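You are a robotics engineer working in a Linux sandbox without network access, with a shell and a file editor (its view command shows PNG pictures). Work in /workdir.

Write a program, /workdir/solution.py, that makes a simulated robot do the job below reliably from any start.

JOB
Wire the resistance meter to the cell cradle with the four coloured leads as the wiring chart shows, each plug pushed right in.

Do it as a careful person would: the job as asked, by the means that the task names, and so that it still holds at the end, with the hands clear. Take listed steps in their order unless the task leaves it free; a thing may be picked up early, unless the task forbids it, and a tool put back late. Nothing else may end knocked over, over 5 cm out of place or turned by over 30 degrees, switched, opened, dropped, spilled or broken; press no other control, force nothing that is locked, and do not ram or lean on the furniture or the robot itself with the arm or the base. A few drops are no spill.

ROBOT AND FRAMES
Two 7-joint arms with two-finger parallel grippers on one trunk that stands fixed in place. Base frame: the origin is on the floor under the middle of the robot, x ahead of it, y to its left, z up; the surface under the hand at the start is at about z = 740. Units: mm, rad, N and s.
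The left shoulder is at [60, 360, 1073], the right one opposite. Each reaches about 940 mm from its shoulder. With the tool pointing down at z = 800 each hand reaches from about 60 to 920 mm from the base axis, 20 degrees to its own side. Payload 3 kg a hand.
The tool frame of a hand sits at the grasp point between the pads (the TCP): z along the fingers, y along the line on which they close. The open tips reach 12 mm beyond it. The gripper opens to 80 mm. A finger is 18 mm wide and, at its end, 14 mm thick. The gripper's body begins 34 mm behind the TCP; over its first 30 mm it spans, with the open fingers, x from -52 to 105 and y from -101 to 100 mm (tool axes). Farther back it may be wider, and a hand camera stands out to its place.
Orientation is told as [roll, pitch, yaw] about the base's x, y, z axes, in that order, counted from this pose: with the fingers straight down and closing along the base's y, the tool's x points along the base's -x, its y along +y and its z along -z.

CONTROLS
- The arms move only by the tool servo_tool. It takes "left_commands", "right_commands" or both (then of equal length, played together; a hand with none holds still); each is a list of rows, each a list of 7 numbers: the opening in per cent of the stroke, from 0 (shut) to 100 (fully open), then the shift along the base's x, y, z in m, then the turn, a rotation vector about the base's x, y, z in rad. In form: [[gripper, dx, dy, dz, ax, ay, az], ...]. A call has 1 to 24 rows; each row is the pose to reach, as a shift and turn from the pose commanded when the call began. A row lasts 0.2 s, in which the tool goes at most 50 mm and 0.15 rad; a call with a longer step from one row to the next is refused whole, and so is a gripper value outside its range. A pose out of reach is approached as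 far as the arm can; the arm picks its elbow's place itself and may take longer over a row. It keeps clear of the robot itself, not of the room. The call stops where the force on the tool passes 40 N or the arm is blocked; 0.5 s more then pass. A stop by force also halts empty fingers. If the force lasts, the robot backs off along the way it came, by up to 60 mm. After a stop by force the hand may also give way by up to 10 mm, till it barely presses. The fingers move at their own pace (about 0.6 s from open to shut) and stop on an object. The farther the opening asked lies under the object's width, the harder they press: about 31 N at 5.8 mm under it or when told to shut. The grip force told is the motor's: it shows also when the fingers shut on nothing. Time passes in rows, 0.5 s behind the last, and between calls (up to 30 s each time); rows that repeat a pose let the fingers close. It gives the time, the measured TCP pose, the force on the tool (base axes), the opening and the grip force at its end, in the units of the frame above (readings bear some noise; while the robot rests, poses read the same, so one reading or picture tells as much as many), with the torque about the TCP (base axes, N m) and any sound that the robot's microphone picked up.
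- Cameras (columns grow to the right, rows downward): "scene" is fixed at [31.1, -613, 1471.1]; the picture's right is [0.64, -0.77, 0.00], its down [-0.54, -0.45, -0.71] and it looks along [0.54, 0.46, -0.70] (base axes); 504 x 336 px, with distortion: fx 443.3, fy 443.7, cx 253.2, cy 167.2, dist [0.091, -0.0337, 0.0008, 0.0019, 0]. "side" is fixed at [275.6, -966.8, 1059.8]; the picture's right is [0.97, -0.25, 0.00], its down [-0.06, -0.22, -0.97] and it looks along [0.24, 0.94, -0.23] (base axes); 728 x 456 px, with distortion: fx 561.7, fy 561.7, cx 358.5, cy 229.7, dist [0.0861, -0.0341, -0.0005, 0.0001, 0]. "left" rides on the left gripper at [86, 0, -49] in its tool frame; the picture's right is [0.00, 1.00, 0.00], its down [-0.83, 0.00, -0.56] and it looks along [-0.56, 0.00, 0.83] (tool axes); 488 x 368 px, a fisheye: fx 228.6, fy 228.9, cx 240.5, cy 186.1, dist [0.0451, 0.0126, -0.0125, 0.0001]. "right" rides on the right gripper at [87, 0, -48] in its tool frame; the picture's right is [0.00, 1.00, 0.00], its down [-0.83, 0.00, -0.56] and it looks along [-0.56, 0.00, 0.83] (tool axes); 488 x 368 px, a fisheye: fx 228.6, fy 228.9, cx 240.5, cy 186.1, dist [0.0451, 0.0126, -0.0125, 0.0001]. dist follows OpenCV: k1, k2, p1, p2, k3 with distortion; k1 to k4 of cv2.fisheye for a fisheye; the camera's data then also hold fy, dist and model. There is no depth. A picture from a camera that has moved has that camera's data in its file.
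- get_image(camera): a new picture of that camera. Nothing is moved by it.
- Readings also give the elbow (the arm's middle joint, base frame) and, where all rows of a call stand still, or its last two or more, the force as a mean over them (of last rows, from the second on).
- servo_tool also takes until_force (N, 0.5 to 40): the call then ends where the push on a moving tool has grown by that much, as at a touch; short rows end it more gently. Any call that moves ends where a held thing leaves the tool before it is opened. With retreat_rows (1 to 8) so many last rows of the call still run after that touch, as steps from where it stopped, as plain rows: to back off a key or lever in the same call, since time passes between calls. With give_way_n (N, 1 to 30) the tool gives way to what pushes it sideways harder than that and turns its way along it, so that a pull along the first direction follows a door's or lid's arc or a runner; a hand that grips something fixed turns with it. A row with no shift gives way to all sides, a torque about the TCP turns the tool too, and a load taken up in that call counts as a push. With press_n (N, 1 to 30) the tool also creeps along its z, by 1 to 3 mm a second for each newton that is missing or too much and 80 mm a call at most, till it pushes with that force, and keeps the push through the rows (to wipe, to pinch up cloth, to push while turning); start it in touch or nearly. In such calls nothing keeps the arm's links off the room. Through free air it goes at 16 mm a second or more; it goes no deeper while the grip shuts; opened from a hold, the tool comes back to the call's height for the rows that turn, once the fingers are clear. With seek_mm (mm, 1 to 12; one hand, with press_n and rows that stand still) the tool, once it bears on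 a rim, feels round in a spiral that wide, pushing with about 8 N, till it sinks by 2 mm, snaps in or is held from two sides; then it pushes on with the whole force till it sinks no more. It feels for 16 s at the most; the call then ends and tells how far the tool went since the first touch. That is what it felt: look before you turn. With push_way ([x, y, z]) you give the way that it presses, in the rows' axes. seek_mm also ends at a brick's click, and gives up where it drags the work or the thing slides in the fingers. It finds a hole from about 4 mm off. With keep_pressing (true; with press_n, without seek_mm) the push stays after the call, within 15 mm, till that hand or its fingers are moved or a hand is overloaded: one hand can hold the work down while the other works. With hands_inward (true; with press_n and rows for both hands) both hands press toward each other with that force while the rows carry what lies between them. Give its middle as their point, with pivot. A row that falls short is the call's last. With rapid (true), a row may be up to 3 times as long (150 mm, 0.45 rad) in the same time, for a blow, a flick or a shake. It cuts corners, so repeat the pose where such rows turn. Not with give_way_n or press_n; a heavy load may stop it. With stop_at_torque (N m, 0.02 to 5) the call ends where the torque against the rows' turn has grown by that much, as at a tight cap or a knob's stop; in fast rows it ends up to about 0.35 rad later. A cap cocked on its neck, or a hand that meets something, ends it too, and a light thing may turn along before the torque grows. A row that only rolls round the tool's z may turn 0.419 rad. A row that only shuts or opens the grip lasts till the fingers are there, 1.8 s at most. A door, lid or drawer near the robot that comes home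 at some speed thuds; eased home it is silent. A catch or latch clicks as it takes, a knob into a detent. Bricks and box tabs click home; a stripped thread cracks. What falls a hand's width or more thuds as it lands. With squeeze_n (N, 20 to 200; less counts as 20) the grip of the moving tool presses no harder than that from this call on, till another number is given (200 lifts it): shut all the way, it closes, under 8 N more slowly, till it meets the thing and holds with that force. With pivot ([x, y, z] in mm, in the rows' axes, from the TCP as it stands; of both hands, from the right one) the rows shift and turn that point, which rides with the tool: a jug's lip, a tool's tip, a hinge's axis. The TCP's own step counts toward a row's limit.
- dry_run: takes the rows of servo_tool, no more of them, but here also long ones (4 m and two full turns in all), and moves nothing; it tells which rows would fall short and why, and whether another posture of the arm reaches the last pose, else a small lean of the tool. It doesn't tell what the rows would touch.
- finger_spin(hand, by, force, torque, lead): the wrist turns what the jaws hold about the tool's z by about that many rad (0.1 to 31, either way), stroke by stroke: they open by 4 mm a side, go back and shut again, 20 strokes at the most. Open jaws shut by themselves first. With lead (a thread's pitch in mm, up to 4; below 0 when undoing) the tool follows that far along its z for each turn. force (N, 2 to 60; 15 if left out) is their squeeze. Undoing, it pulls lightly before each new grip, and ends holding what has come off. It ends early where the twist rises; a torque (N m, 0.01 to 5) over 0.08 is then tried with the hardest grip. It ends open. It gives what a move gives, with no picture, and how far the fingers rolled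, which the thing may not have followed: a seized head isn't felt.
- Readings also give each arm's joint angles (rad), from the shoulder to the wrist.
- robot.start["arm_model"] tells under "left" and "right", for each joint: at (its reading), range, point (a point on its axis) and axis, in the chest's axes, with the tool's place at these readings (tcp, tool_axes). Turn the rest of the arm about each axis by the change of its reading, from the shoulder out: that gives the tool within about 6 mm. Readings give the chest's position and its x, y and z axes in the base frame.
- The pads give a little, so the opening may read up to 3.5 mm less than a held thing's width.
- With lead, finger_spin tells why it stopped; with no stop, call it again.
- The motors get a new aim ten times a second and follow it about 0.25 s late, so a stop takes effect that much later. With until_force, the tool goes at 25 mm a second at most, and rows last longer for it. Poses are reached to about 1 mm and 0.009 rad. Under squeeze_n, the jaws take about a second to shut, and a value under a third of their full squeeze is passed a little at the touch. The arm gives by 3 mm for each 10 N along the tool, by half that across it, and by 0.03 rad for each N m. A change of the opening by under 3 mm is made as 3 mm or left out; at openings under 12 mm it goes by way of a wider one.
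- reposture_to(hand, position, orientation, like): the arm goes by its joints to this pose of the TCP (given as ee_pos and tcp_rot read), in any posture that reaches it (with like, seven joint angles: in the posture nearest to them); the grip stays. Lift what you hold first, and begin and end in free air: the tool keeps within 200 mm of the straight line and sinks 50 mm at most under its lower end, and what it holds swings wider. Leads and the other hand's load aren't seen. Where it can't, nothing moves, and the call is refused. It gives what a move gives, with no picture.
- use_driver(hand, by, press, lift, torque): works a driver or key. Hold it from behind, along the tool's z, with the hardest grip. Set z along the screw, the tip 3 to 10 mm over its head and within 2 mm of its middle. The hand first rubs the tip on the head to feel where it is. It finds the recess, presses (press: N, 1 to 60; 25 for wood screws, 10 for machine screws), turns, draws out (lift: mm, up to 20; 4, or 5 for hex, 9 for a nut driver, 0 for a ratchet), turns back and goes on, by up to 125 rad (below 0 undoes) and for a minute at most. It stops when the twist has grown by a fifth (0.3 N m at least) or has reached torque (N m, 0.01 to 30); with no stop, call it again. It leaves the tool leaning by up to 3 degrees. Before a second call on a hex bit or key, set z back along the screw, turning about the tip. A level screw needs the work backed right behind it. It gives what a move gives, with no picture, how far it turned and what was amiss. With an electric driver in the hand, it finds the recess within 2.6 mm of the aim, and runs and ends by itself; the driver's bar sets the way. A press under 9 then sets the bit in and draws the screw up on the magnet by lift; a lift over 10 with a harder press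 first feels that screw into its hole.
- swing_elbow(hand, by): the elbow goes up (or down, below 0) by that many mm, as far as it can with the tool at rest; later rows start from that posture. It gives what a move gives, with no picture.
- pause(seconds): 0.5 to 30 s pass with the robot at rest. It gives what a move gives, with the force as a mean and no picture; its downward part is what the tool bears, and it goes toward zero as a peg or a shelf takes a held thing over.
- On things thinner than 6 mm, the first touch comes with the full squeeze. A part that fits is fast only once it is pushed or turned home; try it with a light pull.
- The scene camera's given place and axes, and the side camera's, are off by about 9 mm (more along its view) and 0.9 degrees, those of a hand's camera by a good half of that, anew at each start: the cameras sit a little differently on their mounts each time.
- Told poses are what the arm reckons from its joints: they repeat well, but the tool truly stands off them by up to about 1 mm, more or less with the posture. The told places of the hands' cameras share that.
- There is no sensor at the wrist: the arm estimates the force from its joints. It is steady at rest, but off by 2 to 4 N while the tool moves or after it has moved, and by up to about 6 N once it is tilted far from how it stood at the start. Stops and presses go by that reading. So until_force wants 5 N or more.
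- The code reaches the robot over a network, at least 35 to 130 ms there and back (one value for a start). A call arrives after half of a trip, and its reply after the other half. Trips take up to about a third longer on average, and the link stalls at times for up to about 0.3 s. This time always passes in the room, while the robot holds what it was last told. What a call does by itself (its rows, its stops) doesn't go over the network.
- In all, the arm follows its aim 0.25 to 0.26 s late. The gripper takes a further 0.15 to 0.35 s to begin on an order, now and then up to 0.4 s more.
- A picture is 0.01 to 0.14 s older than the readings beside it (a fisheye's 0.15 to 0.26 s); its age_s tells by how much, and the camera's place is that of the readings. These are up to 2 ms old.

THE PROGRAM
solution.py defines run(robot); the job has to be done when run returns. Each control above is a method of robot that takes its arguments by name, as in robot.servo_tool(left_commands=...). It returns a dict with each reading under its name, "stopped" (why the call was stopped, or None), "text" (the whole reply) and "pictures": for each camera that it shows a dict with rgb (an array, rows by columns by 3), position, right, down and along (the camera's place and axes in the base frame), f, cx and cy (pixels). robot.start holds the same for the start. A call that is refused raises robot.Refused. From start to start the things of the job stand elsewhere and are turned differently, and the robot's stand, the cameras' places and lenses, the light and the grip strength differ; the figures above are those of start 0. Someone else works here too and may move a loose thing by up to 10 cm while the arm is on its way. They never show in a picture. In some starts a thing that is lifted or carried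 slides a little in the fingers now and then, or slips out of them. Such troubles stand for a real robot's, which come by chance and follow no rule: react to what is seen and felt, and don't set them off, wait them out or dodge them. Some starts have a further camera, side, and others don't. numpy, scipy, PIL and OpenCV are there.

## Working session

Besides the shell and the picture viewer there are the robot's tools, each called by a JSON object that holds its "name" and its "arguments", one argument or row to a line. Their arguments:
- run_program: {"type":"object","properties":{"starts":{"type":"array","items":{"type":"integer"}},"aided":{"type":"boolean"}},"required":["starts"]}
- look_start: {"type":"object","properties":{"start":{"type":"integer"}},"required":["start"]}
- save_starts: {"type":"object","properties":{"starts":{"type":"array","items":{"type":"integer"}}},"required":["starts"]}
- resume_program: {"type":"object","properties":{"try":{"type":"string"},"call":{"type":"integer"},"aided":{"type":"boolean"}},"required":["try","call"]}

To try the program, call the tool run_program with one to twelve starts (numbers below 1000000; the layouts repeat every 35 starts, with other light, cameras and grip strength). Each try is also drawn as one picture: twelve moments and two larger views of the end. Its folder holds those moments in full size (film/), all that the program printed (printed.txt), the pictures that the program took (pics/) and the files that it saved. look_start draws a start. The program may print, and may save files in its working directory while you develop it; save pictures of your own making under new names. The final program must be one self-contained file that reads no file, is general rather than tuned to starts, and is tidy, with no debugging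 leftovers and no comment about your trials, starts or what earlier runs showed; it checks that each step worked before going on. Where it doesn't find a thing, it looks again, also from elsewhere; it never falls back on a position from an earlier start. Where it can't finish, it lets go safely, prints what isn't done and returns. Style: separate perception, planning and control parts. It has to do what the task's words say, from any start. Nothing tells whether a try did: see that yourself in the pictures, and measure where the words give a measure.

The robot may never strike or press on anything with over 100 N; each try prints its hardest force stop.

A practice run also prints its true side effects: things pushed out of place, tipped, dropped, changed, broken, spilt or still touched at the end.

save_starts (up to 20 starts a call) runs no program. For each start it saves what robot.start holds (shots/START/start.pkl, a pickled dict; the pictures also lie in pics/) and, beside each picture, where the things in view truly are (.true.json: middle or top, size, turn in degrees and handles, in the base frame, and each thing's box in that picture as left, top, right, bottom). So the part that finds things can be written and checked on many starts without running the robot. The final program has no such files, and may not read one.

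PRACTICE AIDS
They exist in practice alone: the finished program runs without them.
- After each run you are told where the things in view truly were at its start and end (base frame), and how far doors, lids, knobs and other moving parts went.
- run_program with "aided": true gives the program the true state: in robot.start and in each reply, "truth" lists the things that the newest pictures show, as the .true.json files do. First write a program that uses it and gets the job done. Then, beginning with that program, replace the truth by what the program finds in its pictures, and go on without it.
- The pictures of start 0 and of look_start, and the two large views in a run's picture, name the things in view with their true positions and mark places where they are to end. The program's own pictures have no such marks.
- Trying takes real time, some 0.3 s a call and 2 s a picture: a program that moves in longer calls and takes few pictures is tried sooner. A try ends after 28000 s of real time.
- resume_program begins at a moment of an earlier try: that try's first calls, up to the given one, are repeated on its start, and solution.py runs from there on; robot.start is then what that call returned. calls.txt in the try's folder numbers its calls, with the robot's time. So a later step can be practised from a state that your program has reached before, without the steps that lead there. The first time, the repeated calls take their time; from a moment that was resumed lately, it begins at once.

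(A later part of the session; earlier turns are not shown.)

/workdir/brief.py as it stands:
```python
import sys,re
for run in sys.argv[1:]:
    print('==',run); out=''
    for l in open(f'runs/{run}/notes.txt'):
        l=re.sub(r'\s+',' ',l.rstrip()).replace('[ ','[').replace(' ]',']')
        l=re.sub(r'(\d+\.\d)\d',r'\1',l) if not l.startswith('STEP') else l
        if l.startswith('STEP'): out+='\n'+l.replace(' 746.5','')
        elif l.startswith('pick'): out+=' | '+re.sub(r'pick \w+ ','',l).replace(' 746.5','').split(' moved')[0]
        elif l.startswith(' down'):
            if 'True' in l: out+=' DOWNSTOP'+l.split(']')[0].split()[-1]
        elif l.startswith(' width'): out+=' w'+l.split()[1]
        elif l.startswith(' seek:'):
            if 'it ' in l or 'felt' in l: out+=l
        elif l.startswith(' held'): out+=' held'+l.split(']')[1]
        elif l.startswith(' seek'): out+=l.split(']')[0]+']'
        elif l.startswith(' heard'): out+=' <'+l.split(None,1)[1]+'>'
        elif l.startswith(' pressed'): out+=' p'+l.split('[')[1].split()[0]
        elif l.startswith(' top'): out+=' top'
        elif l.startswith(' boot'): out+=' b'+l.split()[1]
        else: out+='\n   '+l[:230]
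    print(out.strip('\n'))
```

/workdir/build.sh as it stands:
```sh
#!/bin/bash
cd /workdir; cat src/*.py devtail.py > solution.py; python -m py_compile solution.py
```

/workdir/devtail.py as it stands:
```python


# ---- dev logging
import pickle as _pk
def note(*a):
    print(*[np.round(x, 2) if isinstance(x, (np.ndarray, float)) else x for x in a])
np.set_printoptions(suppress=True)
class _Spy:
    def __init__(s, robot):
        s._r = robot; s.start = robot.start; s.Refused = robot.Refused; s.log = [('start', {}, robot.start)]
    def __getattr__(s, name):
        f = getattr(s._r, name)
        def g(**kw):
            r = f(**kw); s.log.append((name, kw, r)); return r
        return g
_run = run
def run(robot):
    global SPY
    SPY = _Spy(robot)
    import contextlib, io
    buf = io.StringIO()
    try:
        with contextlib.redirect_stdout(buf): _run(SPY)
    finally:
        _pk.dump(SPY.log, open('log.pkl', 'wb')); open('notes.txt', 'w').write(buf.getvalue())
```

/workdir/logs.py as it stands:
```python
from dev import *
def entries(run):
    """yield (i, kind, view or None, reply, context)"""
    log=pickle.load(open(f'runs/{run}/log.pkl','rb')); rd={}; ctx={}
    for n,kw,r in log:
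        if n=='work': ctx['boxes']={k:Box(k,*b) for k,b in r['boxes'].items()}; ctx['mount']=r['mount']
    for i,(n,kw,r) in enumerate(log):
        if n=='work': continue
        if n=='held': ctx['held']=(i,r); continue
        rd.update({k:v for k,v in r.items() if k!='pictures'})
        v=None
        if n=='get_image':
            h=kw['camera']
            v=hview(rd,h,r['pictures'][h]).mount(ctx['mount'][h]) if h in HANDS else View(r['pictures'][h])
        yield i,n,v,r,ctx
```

```bash
cd /workdir; python brief.py 014_start31 014_start2 014_start18 014_start6 014_start33 014_start13 | cut -c1-200
```

```text
== 014_start31
   boxes [783.9 -277.6 774.5 0.] [784.3 -21.9 774.0 -0.]
STEP 21 red right cord 11.5 [-0.25 0.79] None [529. -4.] | [715.7 -74.9 742.7] 0.7 c 6.0 0.7 w2.9
STEP 38 red right plug 0.0 [-0.2 -0.94] cradle | [652.0 -268.7] -0.9 c 0.0 -0.9 w11.9 seek [11.8 0. 0.0] b5.8 <snap> p6.1
STEP 61 red right plug 0.0 [-0.3 0.73] meter | [651.7 56.3] 0.7 c 0.0 0.7 w11.9 seek [11.4 -0.0 0.4] b5.8 <snap> p6.1
STEP 88 blue right plug 8.5 [-0.3 1.17] None [656. -393.] | [718.6 -353.2] -1.5 c 8.7 1.0 w11.9
STEP 105 blue right cord 11.8 [-0.25 1.02] None [583. -18.] | [699.8 -86.1 742.7] 1.4 c 7.2 1.0 w2.9
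STEP 123 blue right plug 0.0 [-0.2 -1.68] cradle | [657.7 -292.3] -1.7 c 0.0 -1.7 w11.9 seek [12.7 0.3 -0.2] b5.8 <snap> p7.3
STEP 147 blue right cord 10.0 [-0.25 -0.3] None [583. -381.] | [627.0 2.5 742.7] 6.1 c 6.6 -0.3 w3.2
STEP 165 blue right cord 7.9 [-0.25 -1.] None [599. -381.] | [532.8 -346.1 742.7] 5.2 c 6.3 -0.9 w2.9
STEP 182 blue right plug 0.0 [-0.2 -0.94] meter | [619.7 -411.0] -0.9 c 0.0 -0.9 w11.9 seek [11.9 0.3 0.2] b5.8 <snap> p6.9
STEP 206 black right plug 0.0 [-0.2 -1.47] cradle | [614.3 -330.9] -1.5 c 0.0 -1.5 w11.9 seek [12.1 -0.2 0.2] b5.4 <snap> p5.4
STEP 230 black right plug 0.0 [-0.2 1.78] meter | [540.5 70.4] 1.8 c 0.0 1.8 w11.9 seek [11.2 0.1 0.2] b5.4 <snap> p5.3
STEP 254 yellow right plug 0.0 [-0.2 -1.99] cradle | [551.7 -419.2] -2.0 c 0.0 -2.0 w11.9 <snap> seek [17. -0.4 -0.4] b5.4 p0.5
STEP 277 yellow right plug 0.0 [-0.2 1.68] meter | [592.2 13.9] 1.6 c 0.0 1.6 w11.9 seek [11.0 0.3 0.7] b5.4 <snap> p6.0
   inspect cradle {'red': -0.5, 'yellow': -0.6, 'blue': -0.7, 'black': -1.0}
   inspect meter {'red': -0.5, 'yellow': -0.6, 'blue': -0.8, 'black': -1.1}
== 014_start2
   boxes [783.6 -277.8 773.6 0.] [783.6 -21.9 773.5 -0.]
STEP 21 blue left cord 10.8 [0.45 1.51] None [631. -43.] | [770.8 82.7 742.7] 1.5 c 8.7 1.5 w2.3
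STEP 40 blue right cord 14.7 [-0.25 -0.24] None [453. -243.] | [739.0 -128.5 742.7] 5.9 c 7.0 -0.3 w2.3
STEP 57 blue right plug 0.0 [-0.2 -0.31] cradle | [668.0 -313.1] -0.2 c 0.0 -0.2 w11.7 seek [11.6 0.1 0.5] b5.5 <snap> p5.1
STEP 80 blue right cord 8.0 [-0.25 0.61] None [532. -100.] | [535.0 -97.6 742.7] 0.5 c 6.8 0.3 w2.7
STEP 98 blue right cord 8.0 [-0.25 0.78] None [515. -71.] | [531.2 -102.0 742.7] 0.7 c 6.2 0.7 w2.7
STEP 116 blue right cord 7.7 [-0.25 0.81] None [513. -60.] | [524.9 -63.1 742.7] 0.8 c 6.0 0.8 w4.3
STEP 134 blue right plug 0.0 [-0.2 1.05] meter | [529.6 -37.0] 0.9 c 0.0 0.9 w11.7 seek [11.5 0.1 1.0] b5.1 <snap> p4.9
STEP 159 red right plug 0.0 [-0.2 -1.68] cradle | [642.3 -386.2] -1.6 c 0.9 -1.6 w11.7 <snap> seek [15.0 0.3 0.6] b5.5 p1.4
STEP 183 red right plug 0.0 [-0.3 1.68] meter | [670.4 55.2] 1.7 c 0.6 1.5 w11.7 seek [9.2 0.4 0.8] b4.7 <snap> p5.1
STEP 208 black right plug 0.2 [-0.2 -1.57] cradle | [605.3 -385.1] -1.5 c 0.0 -1.5 w11.7 <snap> seek [14.9 0.8 0.3] b5.5 p1.2
STEP 232 black right cord 7.7 [-0.25 1.63] None [650. 32.] | [605.9 22.6 742.7] 1.6 c 6.0 1.6 w2.3
STEP 249 black right plug 0.6 [-0.2 1.77] meter | [650.7 59.7] 1.5 c 0.6 1.5 w11.7 seek [10.4 0.2 0.6] b5.1 <snap> p5.4
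STEP 272 yellow right plug 0.0 [-0.2 -1.57] cradle | [569.7 -406.9] -1.5 c 0.0 -1.5 w11.7 <snap> seek [15.4 0.2 0.3] b5.1 p0.2
STEP 295 yellow right plug 0.0 [-0.2 1.68] meter | [574.7 24.8] 1.7 c 0.0 1.7 w11.7 seek [10.2 0.1 -0.0] b5.5 <snap> p6.1
   inspect cradle {'red': -0.9, 'yellow': -0.7, 'blue': -0.9, 'black': -1.1}
   inspect meter {'red': -0.8, 'yellow': -0.8, 'blue': -1.2, 'black': -1.3}
== 014_start18
   boxes [684.0 -278.0 774.4 0.] [683.6 -21.6 774.4 0.]
STEP 21 red right cord 14.3 [-0.25 -1.41] None [519. -103.] | [640.2 -180.3 742.7] 4.8 c 7.6 -1.4 w2.2
STEP 38 red right plug 0.0 [-0.2 2.41] meter | [558.7 97.0] 2.3 c 0.0 2.3 w11.5 <snap> seek [16.6 1.0 -0.2] b5.4 p0.4
STEP 61 red right plug 0.6 [-0.2 -0.84] cradle | [590.8 -275.4] -0.8 c 0.9 -0.8 w11.5 seek [10.7 1.3 -0.0] b5.4 <snap> p5.3
STEP 86 blue right cord 9.2 [0.45 1.57] None [554. 38.] | [610.8 85.0 742.7] 1.1 c 7.2 1.5 w2.9
STEP 103 blue right plug 0.3 [-0.2 -1.47] cradle | [567.2 -307.2] -1.4 c 0.5 -1.4 w11.5 <snap> seek [16.8 0.5 0.3] b5.8 p0.5
STEP 129 blue right cord 8.0 [-0.25 2.59] None [542. -128.] | [538.1 46.9 742.7] 2.5 c 7.1 2.5 w2.9
STEP 146 blue right cord 9.5 [-0.25 4.] None [468. -184.] | [481.4 -47. 742.7] 4.1 c 18.6 3.9
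   Setback: there is no room for the hand at the blue lead
STEP 156 blue right cord 10.2 [-0.25 3.95] None [538. -7.] | [494.7 -28.4 742.7] 4.0 c 6.8 3.8 w2.2 <thud>
STEP 175 blue right plug 0.0 [-0.2 0.52] meter | [594.2 91.1] 0.4 c 0.0 0.4 w11.5 <snap> seek [16.3 0.5 -0.3] b5.8 p0.6
STEP 199 black right plug 0.0 [-0.2 -1.57] cradle | [519.3 -326.4] -1.6 c 0.0 -1.6 w11.8 seek [11.1 1.0 0.1] b5.1 <snap> p5.
STEP 223 black right plug 0.0 [-0.2 1.68] meter | [520.8 85.0] 1.6 c 0.0 1.6 w11.8 seek [11.1 0.5 -1.1] b5.8 <snap> p4.9
STEP 246 yellow right plug 0.0 [-0.2 -1.57] cradle | [467.0 -382.7] -1.5 c 0.0 -1.5 w11.5 seek [12.8 0.6 0.1] b5.1 <snap> p3.8
STEP 271 yellow right plug 0.0 [-0.2 1.78] meter | [463.5 27.0] 1.8 c 0.0 1.8 w11.8 seek [12.1 0.7 -0.6] b5.4 <snap> p4.1
   inspect cradle {'red': -1.0, 'yellow': -0.8, 'blue': -0.9, 'black': -1.8}
   inspect meter {'red': -1.3, 'yellow': -0.7, 'blue': -1.1, 'black': -0.9}
== 014_start6
   boxes [633.9 -278.0 774.1 0.] [633.9 -22.1 773.8 0.]
STEP 21 red right cord 9.2 [0.45 1.83] None [497. -49.] | [624.3 87.9 742.7] 1.4 c 7.4 1.8 w4.6
STEP 40 red right plug 9.3 [-0.3 0.71] None [508. -230.] | [582.2 -321.1] -1.9 c 9.4 0.6 w12.0
STEP 57 red right plug 0.5 [-0.2 3.46] cradle | [503.7 -234.4] -2.7 c 0.5 3.5 w11.8 seek [11.0 -0.0 -0.1] b5.5 <snap> p5.5
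STEP 83 red right plug 0.9 [-0.2 2.3] meter | [500.9 0.9] 2.3 c 0.8 2.3 w12.0 seek [15.1 0.3 0.9] b4.6 <snap> p2.4
STEP 107 blue right plug 0.6 [-0.2 -1.67] cradle | [560.1 -413.1] -1.5 c 0.6 -1.7 w11.5 <snap> seek [15.9 -0.0 0.2] b5.5 p0.2
STEP 130 blue right plug 0.0 [-0.2 1.57] meter | [522.6 26.] 1.5 c 0.0 1.5 w11.8 seek [11.2 0. 0.1] b5.5 <snap> p6.7
STEP 155 black right plug 0.0 [-0.2 -1.47] cradle | [478.4 -340.4] -1.4 c 0.0 -1.4 w11.8 seek [10.8 0.0 0.2] b5.7 <snap> p6.1
STEP 179 black right plug 0.0 [-0.2 1.78] meter | [424.8 70.2] 1.8 c 0.0 1.8 w11.8 seek [10.5 -0.4 1.0] b5.5 <snap> p7.0
STEP 202 yellow right plug 0.0 [-0.2 -1.57] cradle | [386.1 -331.2] -1.5 c 0.0 -1.5 w11.8 <snap> seek [15.2 -0.2 -0.1] b5.7 p0.2
STEP 225 yellow right plug 0.0 [-0.2 1.99] meter | [386.0 13.3] 1.9 c 0.0 1.9 w11.8 <snap> seek [16.0 -0.6 0.2] b5.5 p-0.3
   inspect cradle {'red': -0.7, 'yellow': -0.6, 'blue': -0.6, 'black': -0.8}
   inspect meter {'red': -0.9, 'yellow': -0.7, 'blue': -0.6, 'black': -0.5}
== 014_start33
   boxes [683.0 -277.6 773.6 0.0] [683.0 -22.4 773.2 -0.]
STEP 21 blue left plug 9.6 [0.45 1.37] None [552. 112.] | [683.0 117.6] 1.5 c 9.3 1.5 w11.9
STEP 40 blue right cord 14.5 [-0. 1.64] None [542. -164.] | [627.1 -149.4 742.7] 4.9 c 9.4 1.4 w3.1
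STEP 57 blue right plug 0.0 [-0.2 1.15] meter | [566.0 84.5] 1.1 c 0.0 1.1 w11.5 seek [12.0 0.4 0.9] b4.9 <snap> p6.9
STEP 84 blue right cord 8.2 [-0.25 -0.72] None [525. -293.] | [601.8 -283.9 742.7] 5.6 c 6.0 -0.6 w2.8
STEP 102 blue right plug 0.0 [-0.2 -0.63] cradle | [554.8 -311.9] -0.6 c 0.0 -0.6 w11.9 seek [11.6 -0.6 0.7] b5.2 <snap> p6.3
STEP 128 red right plug 0.0 [-0.2 -1.36] cradle | [665.2 -436.5] -1.3 c 0.2 -1.3 w11.5 seek [10.9 -0.3 0.7] b4.9 <snap> p6.2
STEP 155 red right plug 0.5 [-0.2 1.99] meter | [559.8 -6.9] 1.9 c 0.3 1.9 w11.9 seek [12.1 -0.0 0.5] b5.6 <snap> p7.1
STEP 180 black right plug 0.0 [-0.2 -1.78] cradle | [452.5 -413.3] -1.7 c 0.0 -1.7 w11.5 seek [11.7 -0.0 0.8] b5.2 <snap> p6.7
STEP 206 black right plug 0.0 [-0.2 1.47] meter | [517.9 22.3] 1.4 c 0.0 1.4 w11.9 seek [10.7 0.4 0.4] b4.9 <snap> p4.1
STEP 233 yellow right plug 0.0 [-0.2 -1.57] cradle | [446.4 -336.6] -1.6 c 0.0 -1.6 w11.9 seek [12.0 0.1 0.3] b5.2 <snap> p5.5
STEP 257 yellow right plug 0.0 [-0.2 1.78] meter | [470.9 29.9] 1.7 c 0.0 1.7 w11.5 seek [12.1 0.2 0.4] b5.2 <snap> p6.3
   inspect cradle {'red': -0.5, 'yellow': -0.6, 'blue': -1.0, 'black': -1.1}
   inspect meter {'red': -0.5, 'yellow': -0.5, 'blue': -1.0, 'black': -1.0}
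== 014_start13
   boxes [684.0 -277.8 774.5 0.] [683.9 -22. 774.5 -0.]
STEP 21 blue left plug 8.8 [-0.1 1.47] None [554. 112.] | [654.3 113.8] 1.4 c 9.0 1.4 w11.8
STEP 40 blue right plug 8.7 [-0.3 0.92] None [502. -329.] | [597.0 -323.8] -1.6 c 8.7 0.9 w12.0
STEP 57 blue right plug 0.0 [-0.2 1.68] meter | [553.8 99.4] 1.6 c 0.0 1.6 w12.0 <snap> seek [16.5 0.3 0.0] b5.5 p0.3
STEP 84 blue right plug 0.6 [-0.2 -1.79] cradle | [500.6 -333.1] -2.0 c 0.6 -1.8 w11.8 seek [11.5 -0.0 0.0] b5.5 <snap> p6.3
STEP 107 red right plug 0.0 [-0.2 -1.68] cradle | [642.1 -415.2] -1.6 c 0.0 -1.6 w11.8 <snap> seek [16.4 0.3 -0.1] b5.3 p0.2
STEP 131 red right cord 7.6 [0.45 2.11] None [569. 77.] | [578.8 -3.7 742.7] 2.1 c 6.0 2.1 w5.7
STEP 151 red right plug 0.0 [-0.2 2.09] meter | [561.1 105.4] 2.1 c 0.0 2.1 w11.8 seek [11.8 0.7 -0.1] b5.9 <snap> p7.1
STEP 174 black right plug 0.0 [-0.2 -1.47] cradle | [566.3 -431.2] -1.5 c 0.0 -1.5 w11.7 seek [11.7 0.4 -0.2] b5.5 <snap> p7.1
STEP 197 black right plug 0.0 [-0.2 1.68] meter | [534.3 7.8] 1.7 c 0.0 1.7 w12.0 <snap> seek [15.9 0.8 -0.0] b5.9 p0.8
STEP 223 yellow right plug 0.0 [-0.2 -1.57] cradle | [439.7 -379.6] -1.5 c 0.0 -1.5 w11.8 seek [14.4 0.2 -1.6] b4.9 <snap> p2.9
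STEP 246 yellow right plug 0.0 [-0.2 1.88] meter | [431.8 11.9] 1.9 c 0.0 1.9 w12.0 <snap> seek [16.1 0.4 0.0] b5.9 p0.8
   inspect cradle {'red': -0.8, 'yellow': -0.6, 'blue': -0.9, 'black': -1.3}
   inspect meter {'red': -0.7, 'yellow': -0.6, 'blue': -0.9, 'black': -0.5}
```

```bash
cd /workdir && python replan.py 014_start31:105 014_start31:123 014_start31:147 014_start31:165 014_start2:57 014_start2:80 014_start2:98 014_start2:116 014_start18:103 014_start18:129 014_start18:146 014_start18:175; grep -n -i thud runs/014_start18/calls.txt | head; cat showlog.py; python showlog.py 014_start18 156 172
```

```text
014_start31:105 2 blue right cord c11.8 [-0.25  1.02] None [582.894 -18.458 746.5  ] 0.6s
014_start31:123 2 blue right plug c0.0 [-0.2  -1.68] cradle None 1.0s
014_start31:147 3 blue right cord c10.0 [-0.25 -0.3 ] None [ 583.296 -381.064  746.5  ] 0.7s
014_start31:165 3 blue right cord c7.9 [-0.25 -1.  ] None [ 598.971 -381.348  746.5  ] 0.3s
014_start2:57 0 red right plug c0.2 [-0.2  -1.68] cradle None 0.0s
014_start2:80 1 blue right cord c8.0 [-0.25  0.61] None [532.187 -99.72  746.5  ] 0.4s
014_start2:98 1 blue right cord c8.0 [-0.25  0.78] None [515.377 -70.882 746.5  ] 0.3s
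014_start2:116 1 blue right cord c7.7 [-0.25  0.81] None [512.936 -59.79  746.5  ] 0.2s
014_start18:103 2 blue right plug c0.3 [-0.2  -1.47] cradle None 0.4s
014_start18:129 3 blue right cord c8.0 [-0.25  2.59] None [ 541.59  -128.243  746.5  ] 0.4s
014_start18:146 3 blue right cord c9.5 [-0.25  4.  ] None [ 467.548 -184.124  746.5  ] 0.5s
014_start18:175 3 blue right plug c0.0 [-0.2   0.52] meter None 0.0s
import pickle,sys,numpy as np
np.set_printoptions(precision=1,suppress=True,linewidth=200)
log=pickle.load(open(f'runs/{sys.argv[1]}/log.pkl','rb'))
a,b=int(sys.argv[2]),int(sys.argv[3]); h=sys.argv[4] if len(sys.argv)>4 else 'right'
for i in range(a,min(b,len(log))):
    n,kw,r=log[i]
    if n!='servo_tool': print(i,n,kw); continue
    rows=kw.get(h+'_commands',[[0]*7])
    extra=[l for l in r['text'].split('\n') if not l.startswith(('left','right_','chest','clock','right joints'))]
    print(i,f"t{r['clock']:.1f}",len(rows),f'g{rows[-1][0]:.0f}',np.array(rows[-1][1:4])*1000,{k:v for k,v in kw.items() if 'commands' not in k and k!='push_way'},'->',np.array(r[h+'_ee_pos']),np.array(r[h+'_ft_force']),r[h+'_grip_width'],extra)
156 t343.3 17 g62 [-31.1 170.4 -56.6] {} -> [ 527.9 -187.6  905. ] [ 0.8 -0.3 -1.9] 49.6 []
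157 t347.3 17 g62 [-29.1 159.9 -53. ] {} -> [498.8 -27.8 852.4] [ 0.8 -0.1 -1.2] 49.6 []
158 get_image {'camera': 'right'}
159 t349.4 5 g22 [ -1.8   1.4 -81.8] {} -> [497.4 -26.8 770.3] [-0.1 -0.9 -1.3] 17.6 []
160 t351.0 5 g22 [ -0.4   0.4 -15.7] {'until_force': 10.0} -> [497.1 -26.  754.5] [-1.   0.4 -0.8] 17.6 []
161 t352.3 2 g0 [0. 0. 0.] {} -> [497.  -25.9 754.4] [-1.   0.8 -0.5] 2.2 []
162 t357.0 5 g0 [ 0.   0.  97.6] {'until_force': 12.0} -> [496.9 -26.2 852.6] [-0.7 -0.9 -2.8] 2.2 []
163 t362.1 5 g0 [ 43.7  22.  -83.2] {'until_force': 12.0} -> [540.4  -4.3 768.9] [ 1.1 -0.8 -0.2] 2.2 []
164 t363.6 5 g0 [ -0.  -0. -14.] {'until_force': 7.0} -> [540.2  -4.4 755.4] [ 0.3 -0.1 -1.7] 2.2 []
165 t365.0 2 g25 [0. 0. 0.] {} -> [540.2  -4.4 755.4] [ 0.3 -0.2 -1.9] 20.2 []
166 t366.2 3 g25 [ 0.  0. 28.] {} -> [540.4  -4.2 783.3] [ 0.4 -0.8 -2.6] 20.2 []
167 t367.3 3 g25 [ 0.   0.  68.7] {} -> [540.7  -4.  851.5] [-1.3 -0.7 -1.5] 20.2 []
168 t371.9 17 g100 [ 9.2 28.  55.5] {} -> [549.1  24.4 907.4] [ 0.1 -0.1 -2.7] 80.0 []
169 t375.9 17 g100 [ 9.9 27.5 54.6] {} -> [559.7  51.8 962.2] [-0.9 -1.1 -0.7] 80.0 ['heard: thud']
170 get_image {'camera': 'right'}
171 t378.6 8 g100 [  -0.7 -204.9   -0.2] {} -> [ 558.8 -153.2  961.7] [ 0.2 -0.7 -2. ] 80.0 []
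```

View /workdir/v/a.png

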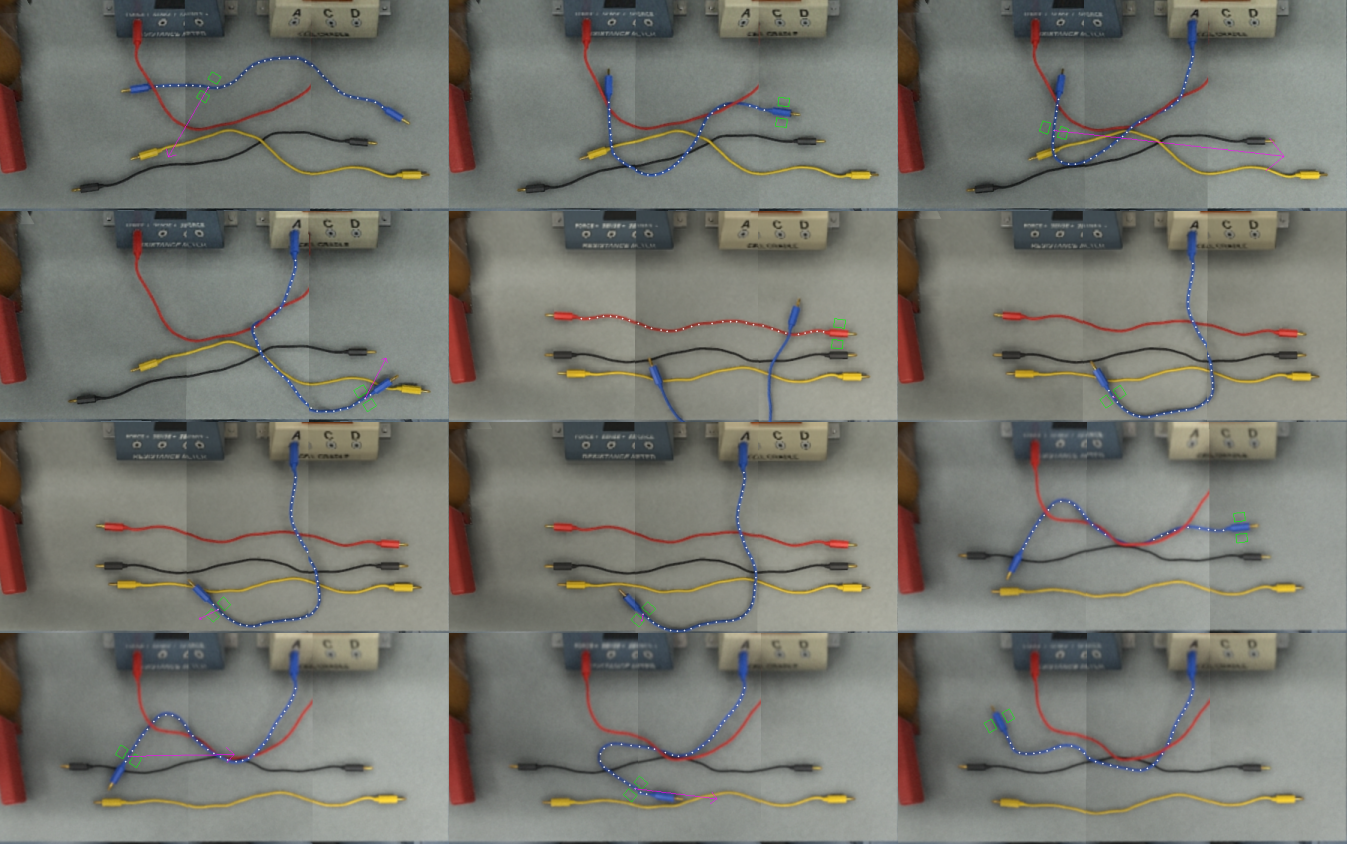

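```bash
cd /workdir && sed -n 158,170p runs/014_start18/calls.txt | cut -c1-150; cat > solution.py <<'E'
import numpy as np, cv2
def run(robot):
    ims=[]
    def shot():
        r=robot.get_image(camera='right')['pictures']['right']['rgb']; s=robot.get_image(camera='scene')['pictures']['scene']['rgb']
        ims.append(np.vstack([r[20:320,94:394], cv2.resize(s[20:220,100:300],(300,300),interpolation=cv2.INTER_CUBIC)]))
    shot()
    robot.servo_tool(right_commands=[[25,0,0,0,0,0,0]]*2); shot()
    robot.servo_tool(right_commands=[[25,0,0,0.014,0,0,0],[25,0,0,0.028,0,0,0],[25,0,0,0.028,0,0,0]]); shot()
    robot.servo_tool(right_commands=[[25,0,0,0.034,0,0,0],[25,0,0,0.068,0,0,0],[25,0,0,0.068,0,0,0]]); shot()
    cv2.imwrite('mine.png',np.hstack(ims)[...,::-1])
E
```

```text
158 349.4 s servo_tool
159 351.0 s servo_tool
160 352.3 s servo_tool
161 357.0 s servo_tool
162 362.1 s servo_tool
163 363.6 s servo_tool
164 365.0 s servo_tool
165 366.2 s servo_tool
166 367.3 s servo_tool
167 371.9 s servo_tool
168 375.9 s servo_tool
169 375.9 s get_image
170 378.6 s servo_tool
```

{"name": "resume_program", "arguments": {
  "try": "014_start18",
  "call": 163
}}

```text
start 18: the program ran to its end; ended at 368 s after 11 calls; force stops 0; side effects: lead blue is still touched; picture: runs/015_start18/film.png
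truly, at the start (base frame, mm): red lead middle [612.0, -117.0, 743.0]; red plug middle [566.0, 110.0, 746.0], turned -169.0 degrees; red plug middle [656.0, -345.0, 746.0], turned -176.0 degrees; yellow lead middle [464.0, -156.0, 743.0]; yellow plug middle [462.0, 79.0, 746.0], turned -178.0 degrees; yellow plug middle [467.0, -389.0, 746.0], turned -179.0 degrees; blue lead middle [623.0, -105.0, 744.0]; blue plug middle [640.0, 126.0, 746.0], turned -173.0 degrees; blue plug middle [589.0, -328.0, 746.0], turned 5.0 degrees; black lead middle [519.0, -100.0, 743.0]; black plug middle [522.0, 134.0, 746.0], turned 0.0 degrees; black plug middle [520.0, -334.0, 746.0], turned 180.0 degrees; red tape gun middle [609.0, 264.0, 769.0], turned 10.0 degrees; scrap tray middle [530.0, -635.0, 755.0], turned -87.0 degrees
truly, at the end (base frame, mm): red lead middle [577.0, -111.0, 767.0]; red plug middle [674.0, 35.0, 774.0], turned 90.0 degrees; red plug middle [674.0, -259.0, 774.0], turned 90.0 degrees; yellow lead middle [459.0, -155.0, 743.0]; yellow plug middle [462.0, 79.0, 747.0], turned 175.0 degrees; yellow plug middle [467.0, -389.0, 747.0], turned -179.0 degrees; blue lead middle [563.0, -88.0, 795.0]; blue plug middle [492.0, 26.0, 797.0], turned -12.0 degrees; blue plug middle [674.0, -221.0, 774.0], turned 92.0 degrees; black lead middle [522.0, -100.0, 743.0]; black plug middle [522.0, 134.0, 747.0], turned 0.0 degrees; black plug middle [519.0, -333.0, 747.0], turned 179.0 degrees; red tape gun middle [609.0, 264.0, 769.0], turned 10.0 degrees; brown carton back bottom flap middle [483.0, 495.0, 751.0], turned to 0.0 degrees (shut 90.0, open 0.0); brown carton right bottom flap middle [487.0, 465.0, 744.0], turned to -0.0 degrees (shut 90.0, open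 0.0); wiring chart middle [900.0, -139.0, 919.0], turned -90.0 degrees
truly, parts that move: brown carton back bottom flap turns from 90 (shut) to 0 (open) degrees: 0 at the start, 0 to 0 on the way, 0 at the end; brown carton right bottom flap turns from 90 (shut) to 0 (open) degrees: -0 at the start, -0 to -0 on the way, -0 at the end; brown carton right wall turns from 90 (shut) to 0 (open) degrees: 2 at the start, 2 to 2 on the way, 2 at the end; brown carton back wall turns from 90 (shut) to 0 (open) degrees: 178 at the start, 178 to 178 on the way, 178 at the end
```

```bash
cd /workdir && ./build.sh; ls runs/015_start18
```

```text
calls.txt
film
film.png
mine.png
pics
printed.txt
solution.py
```

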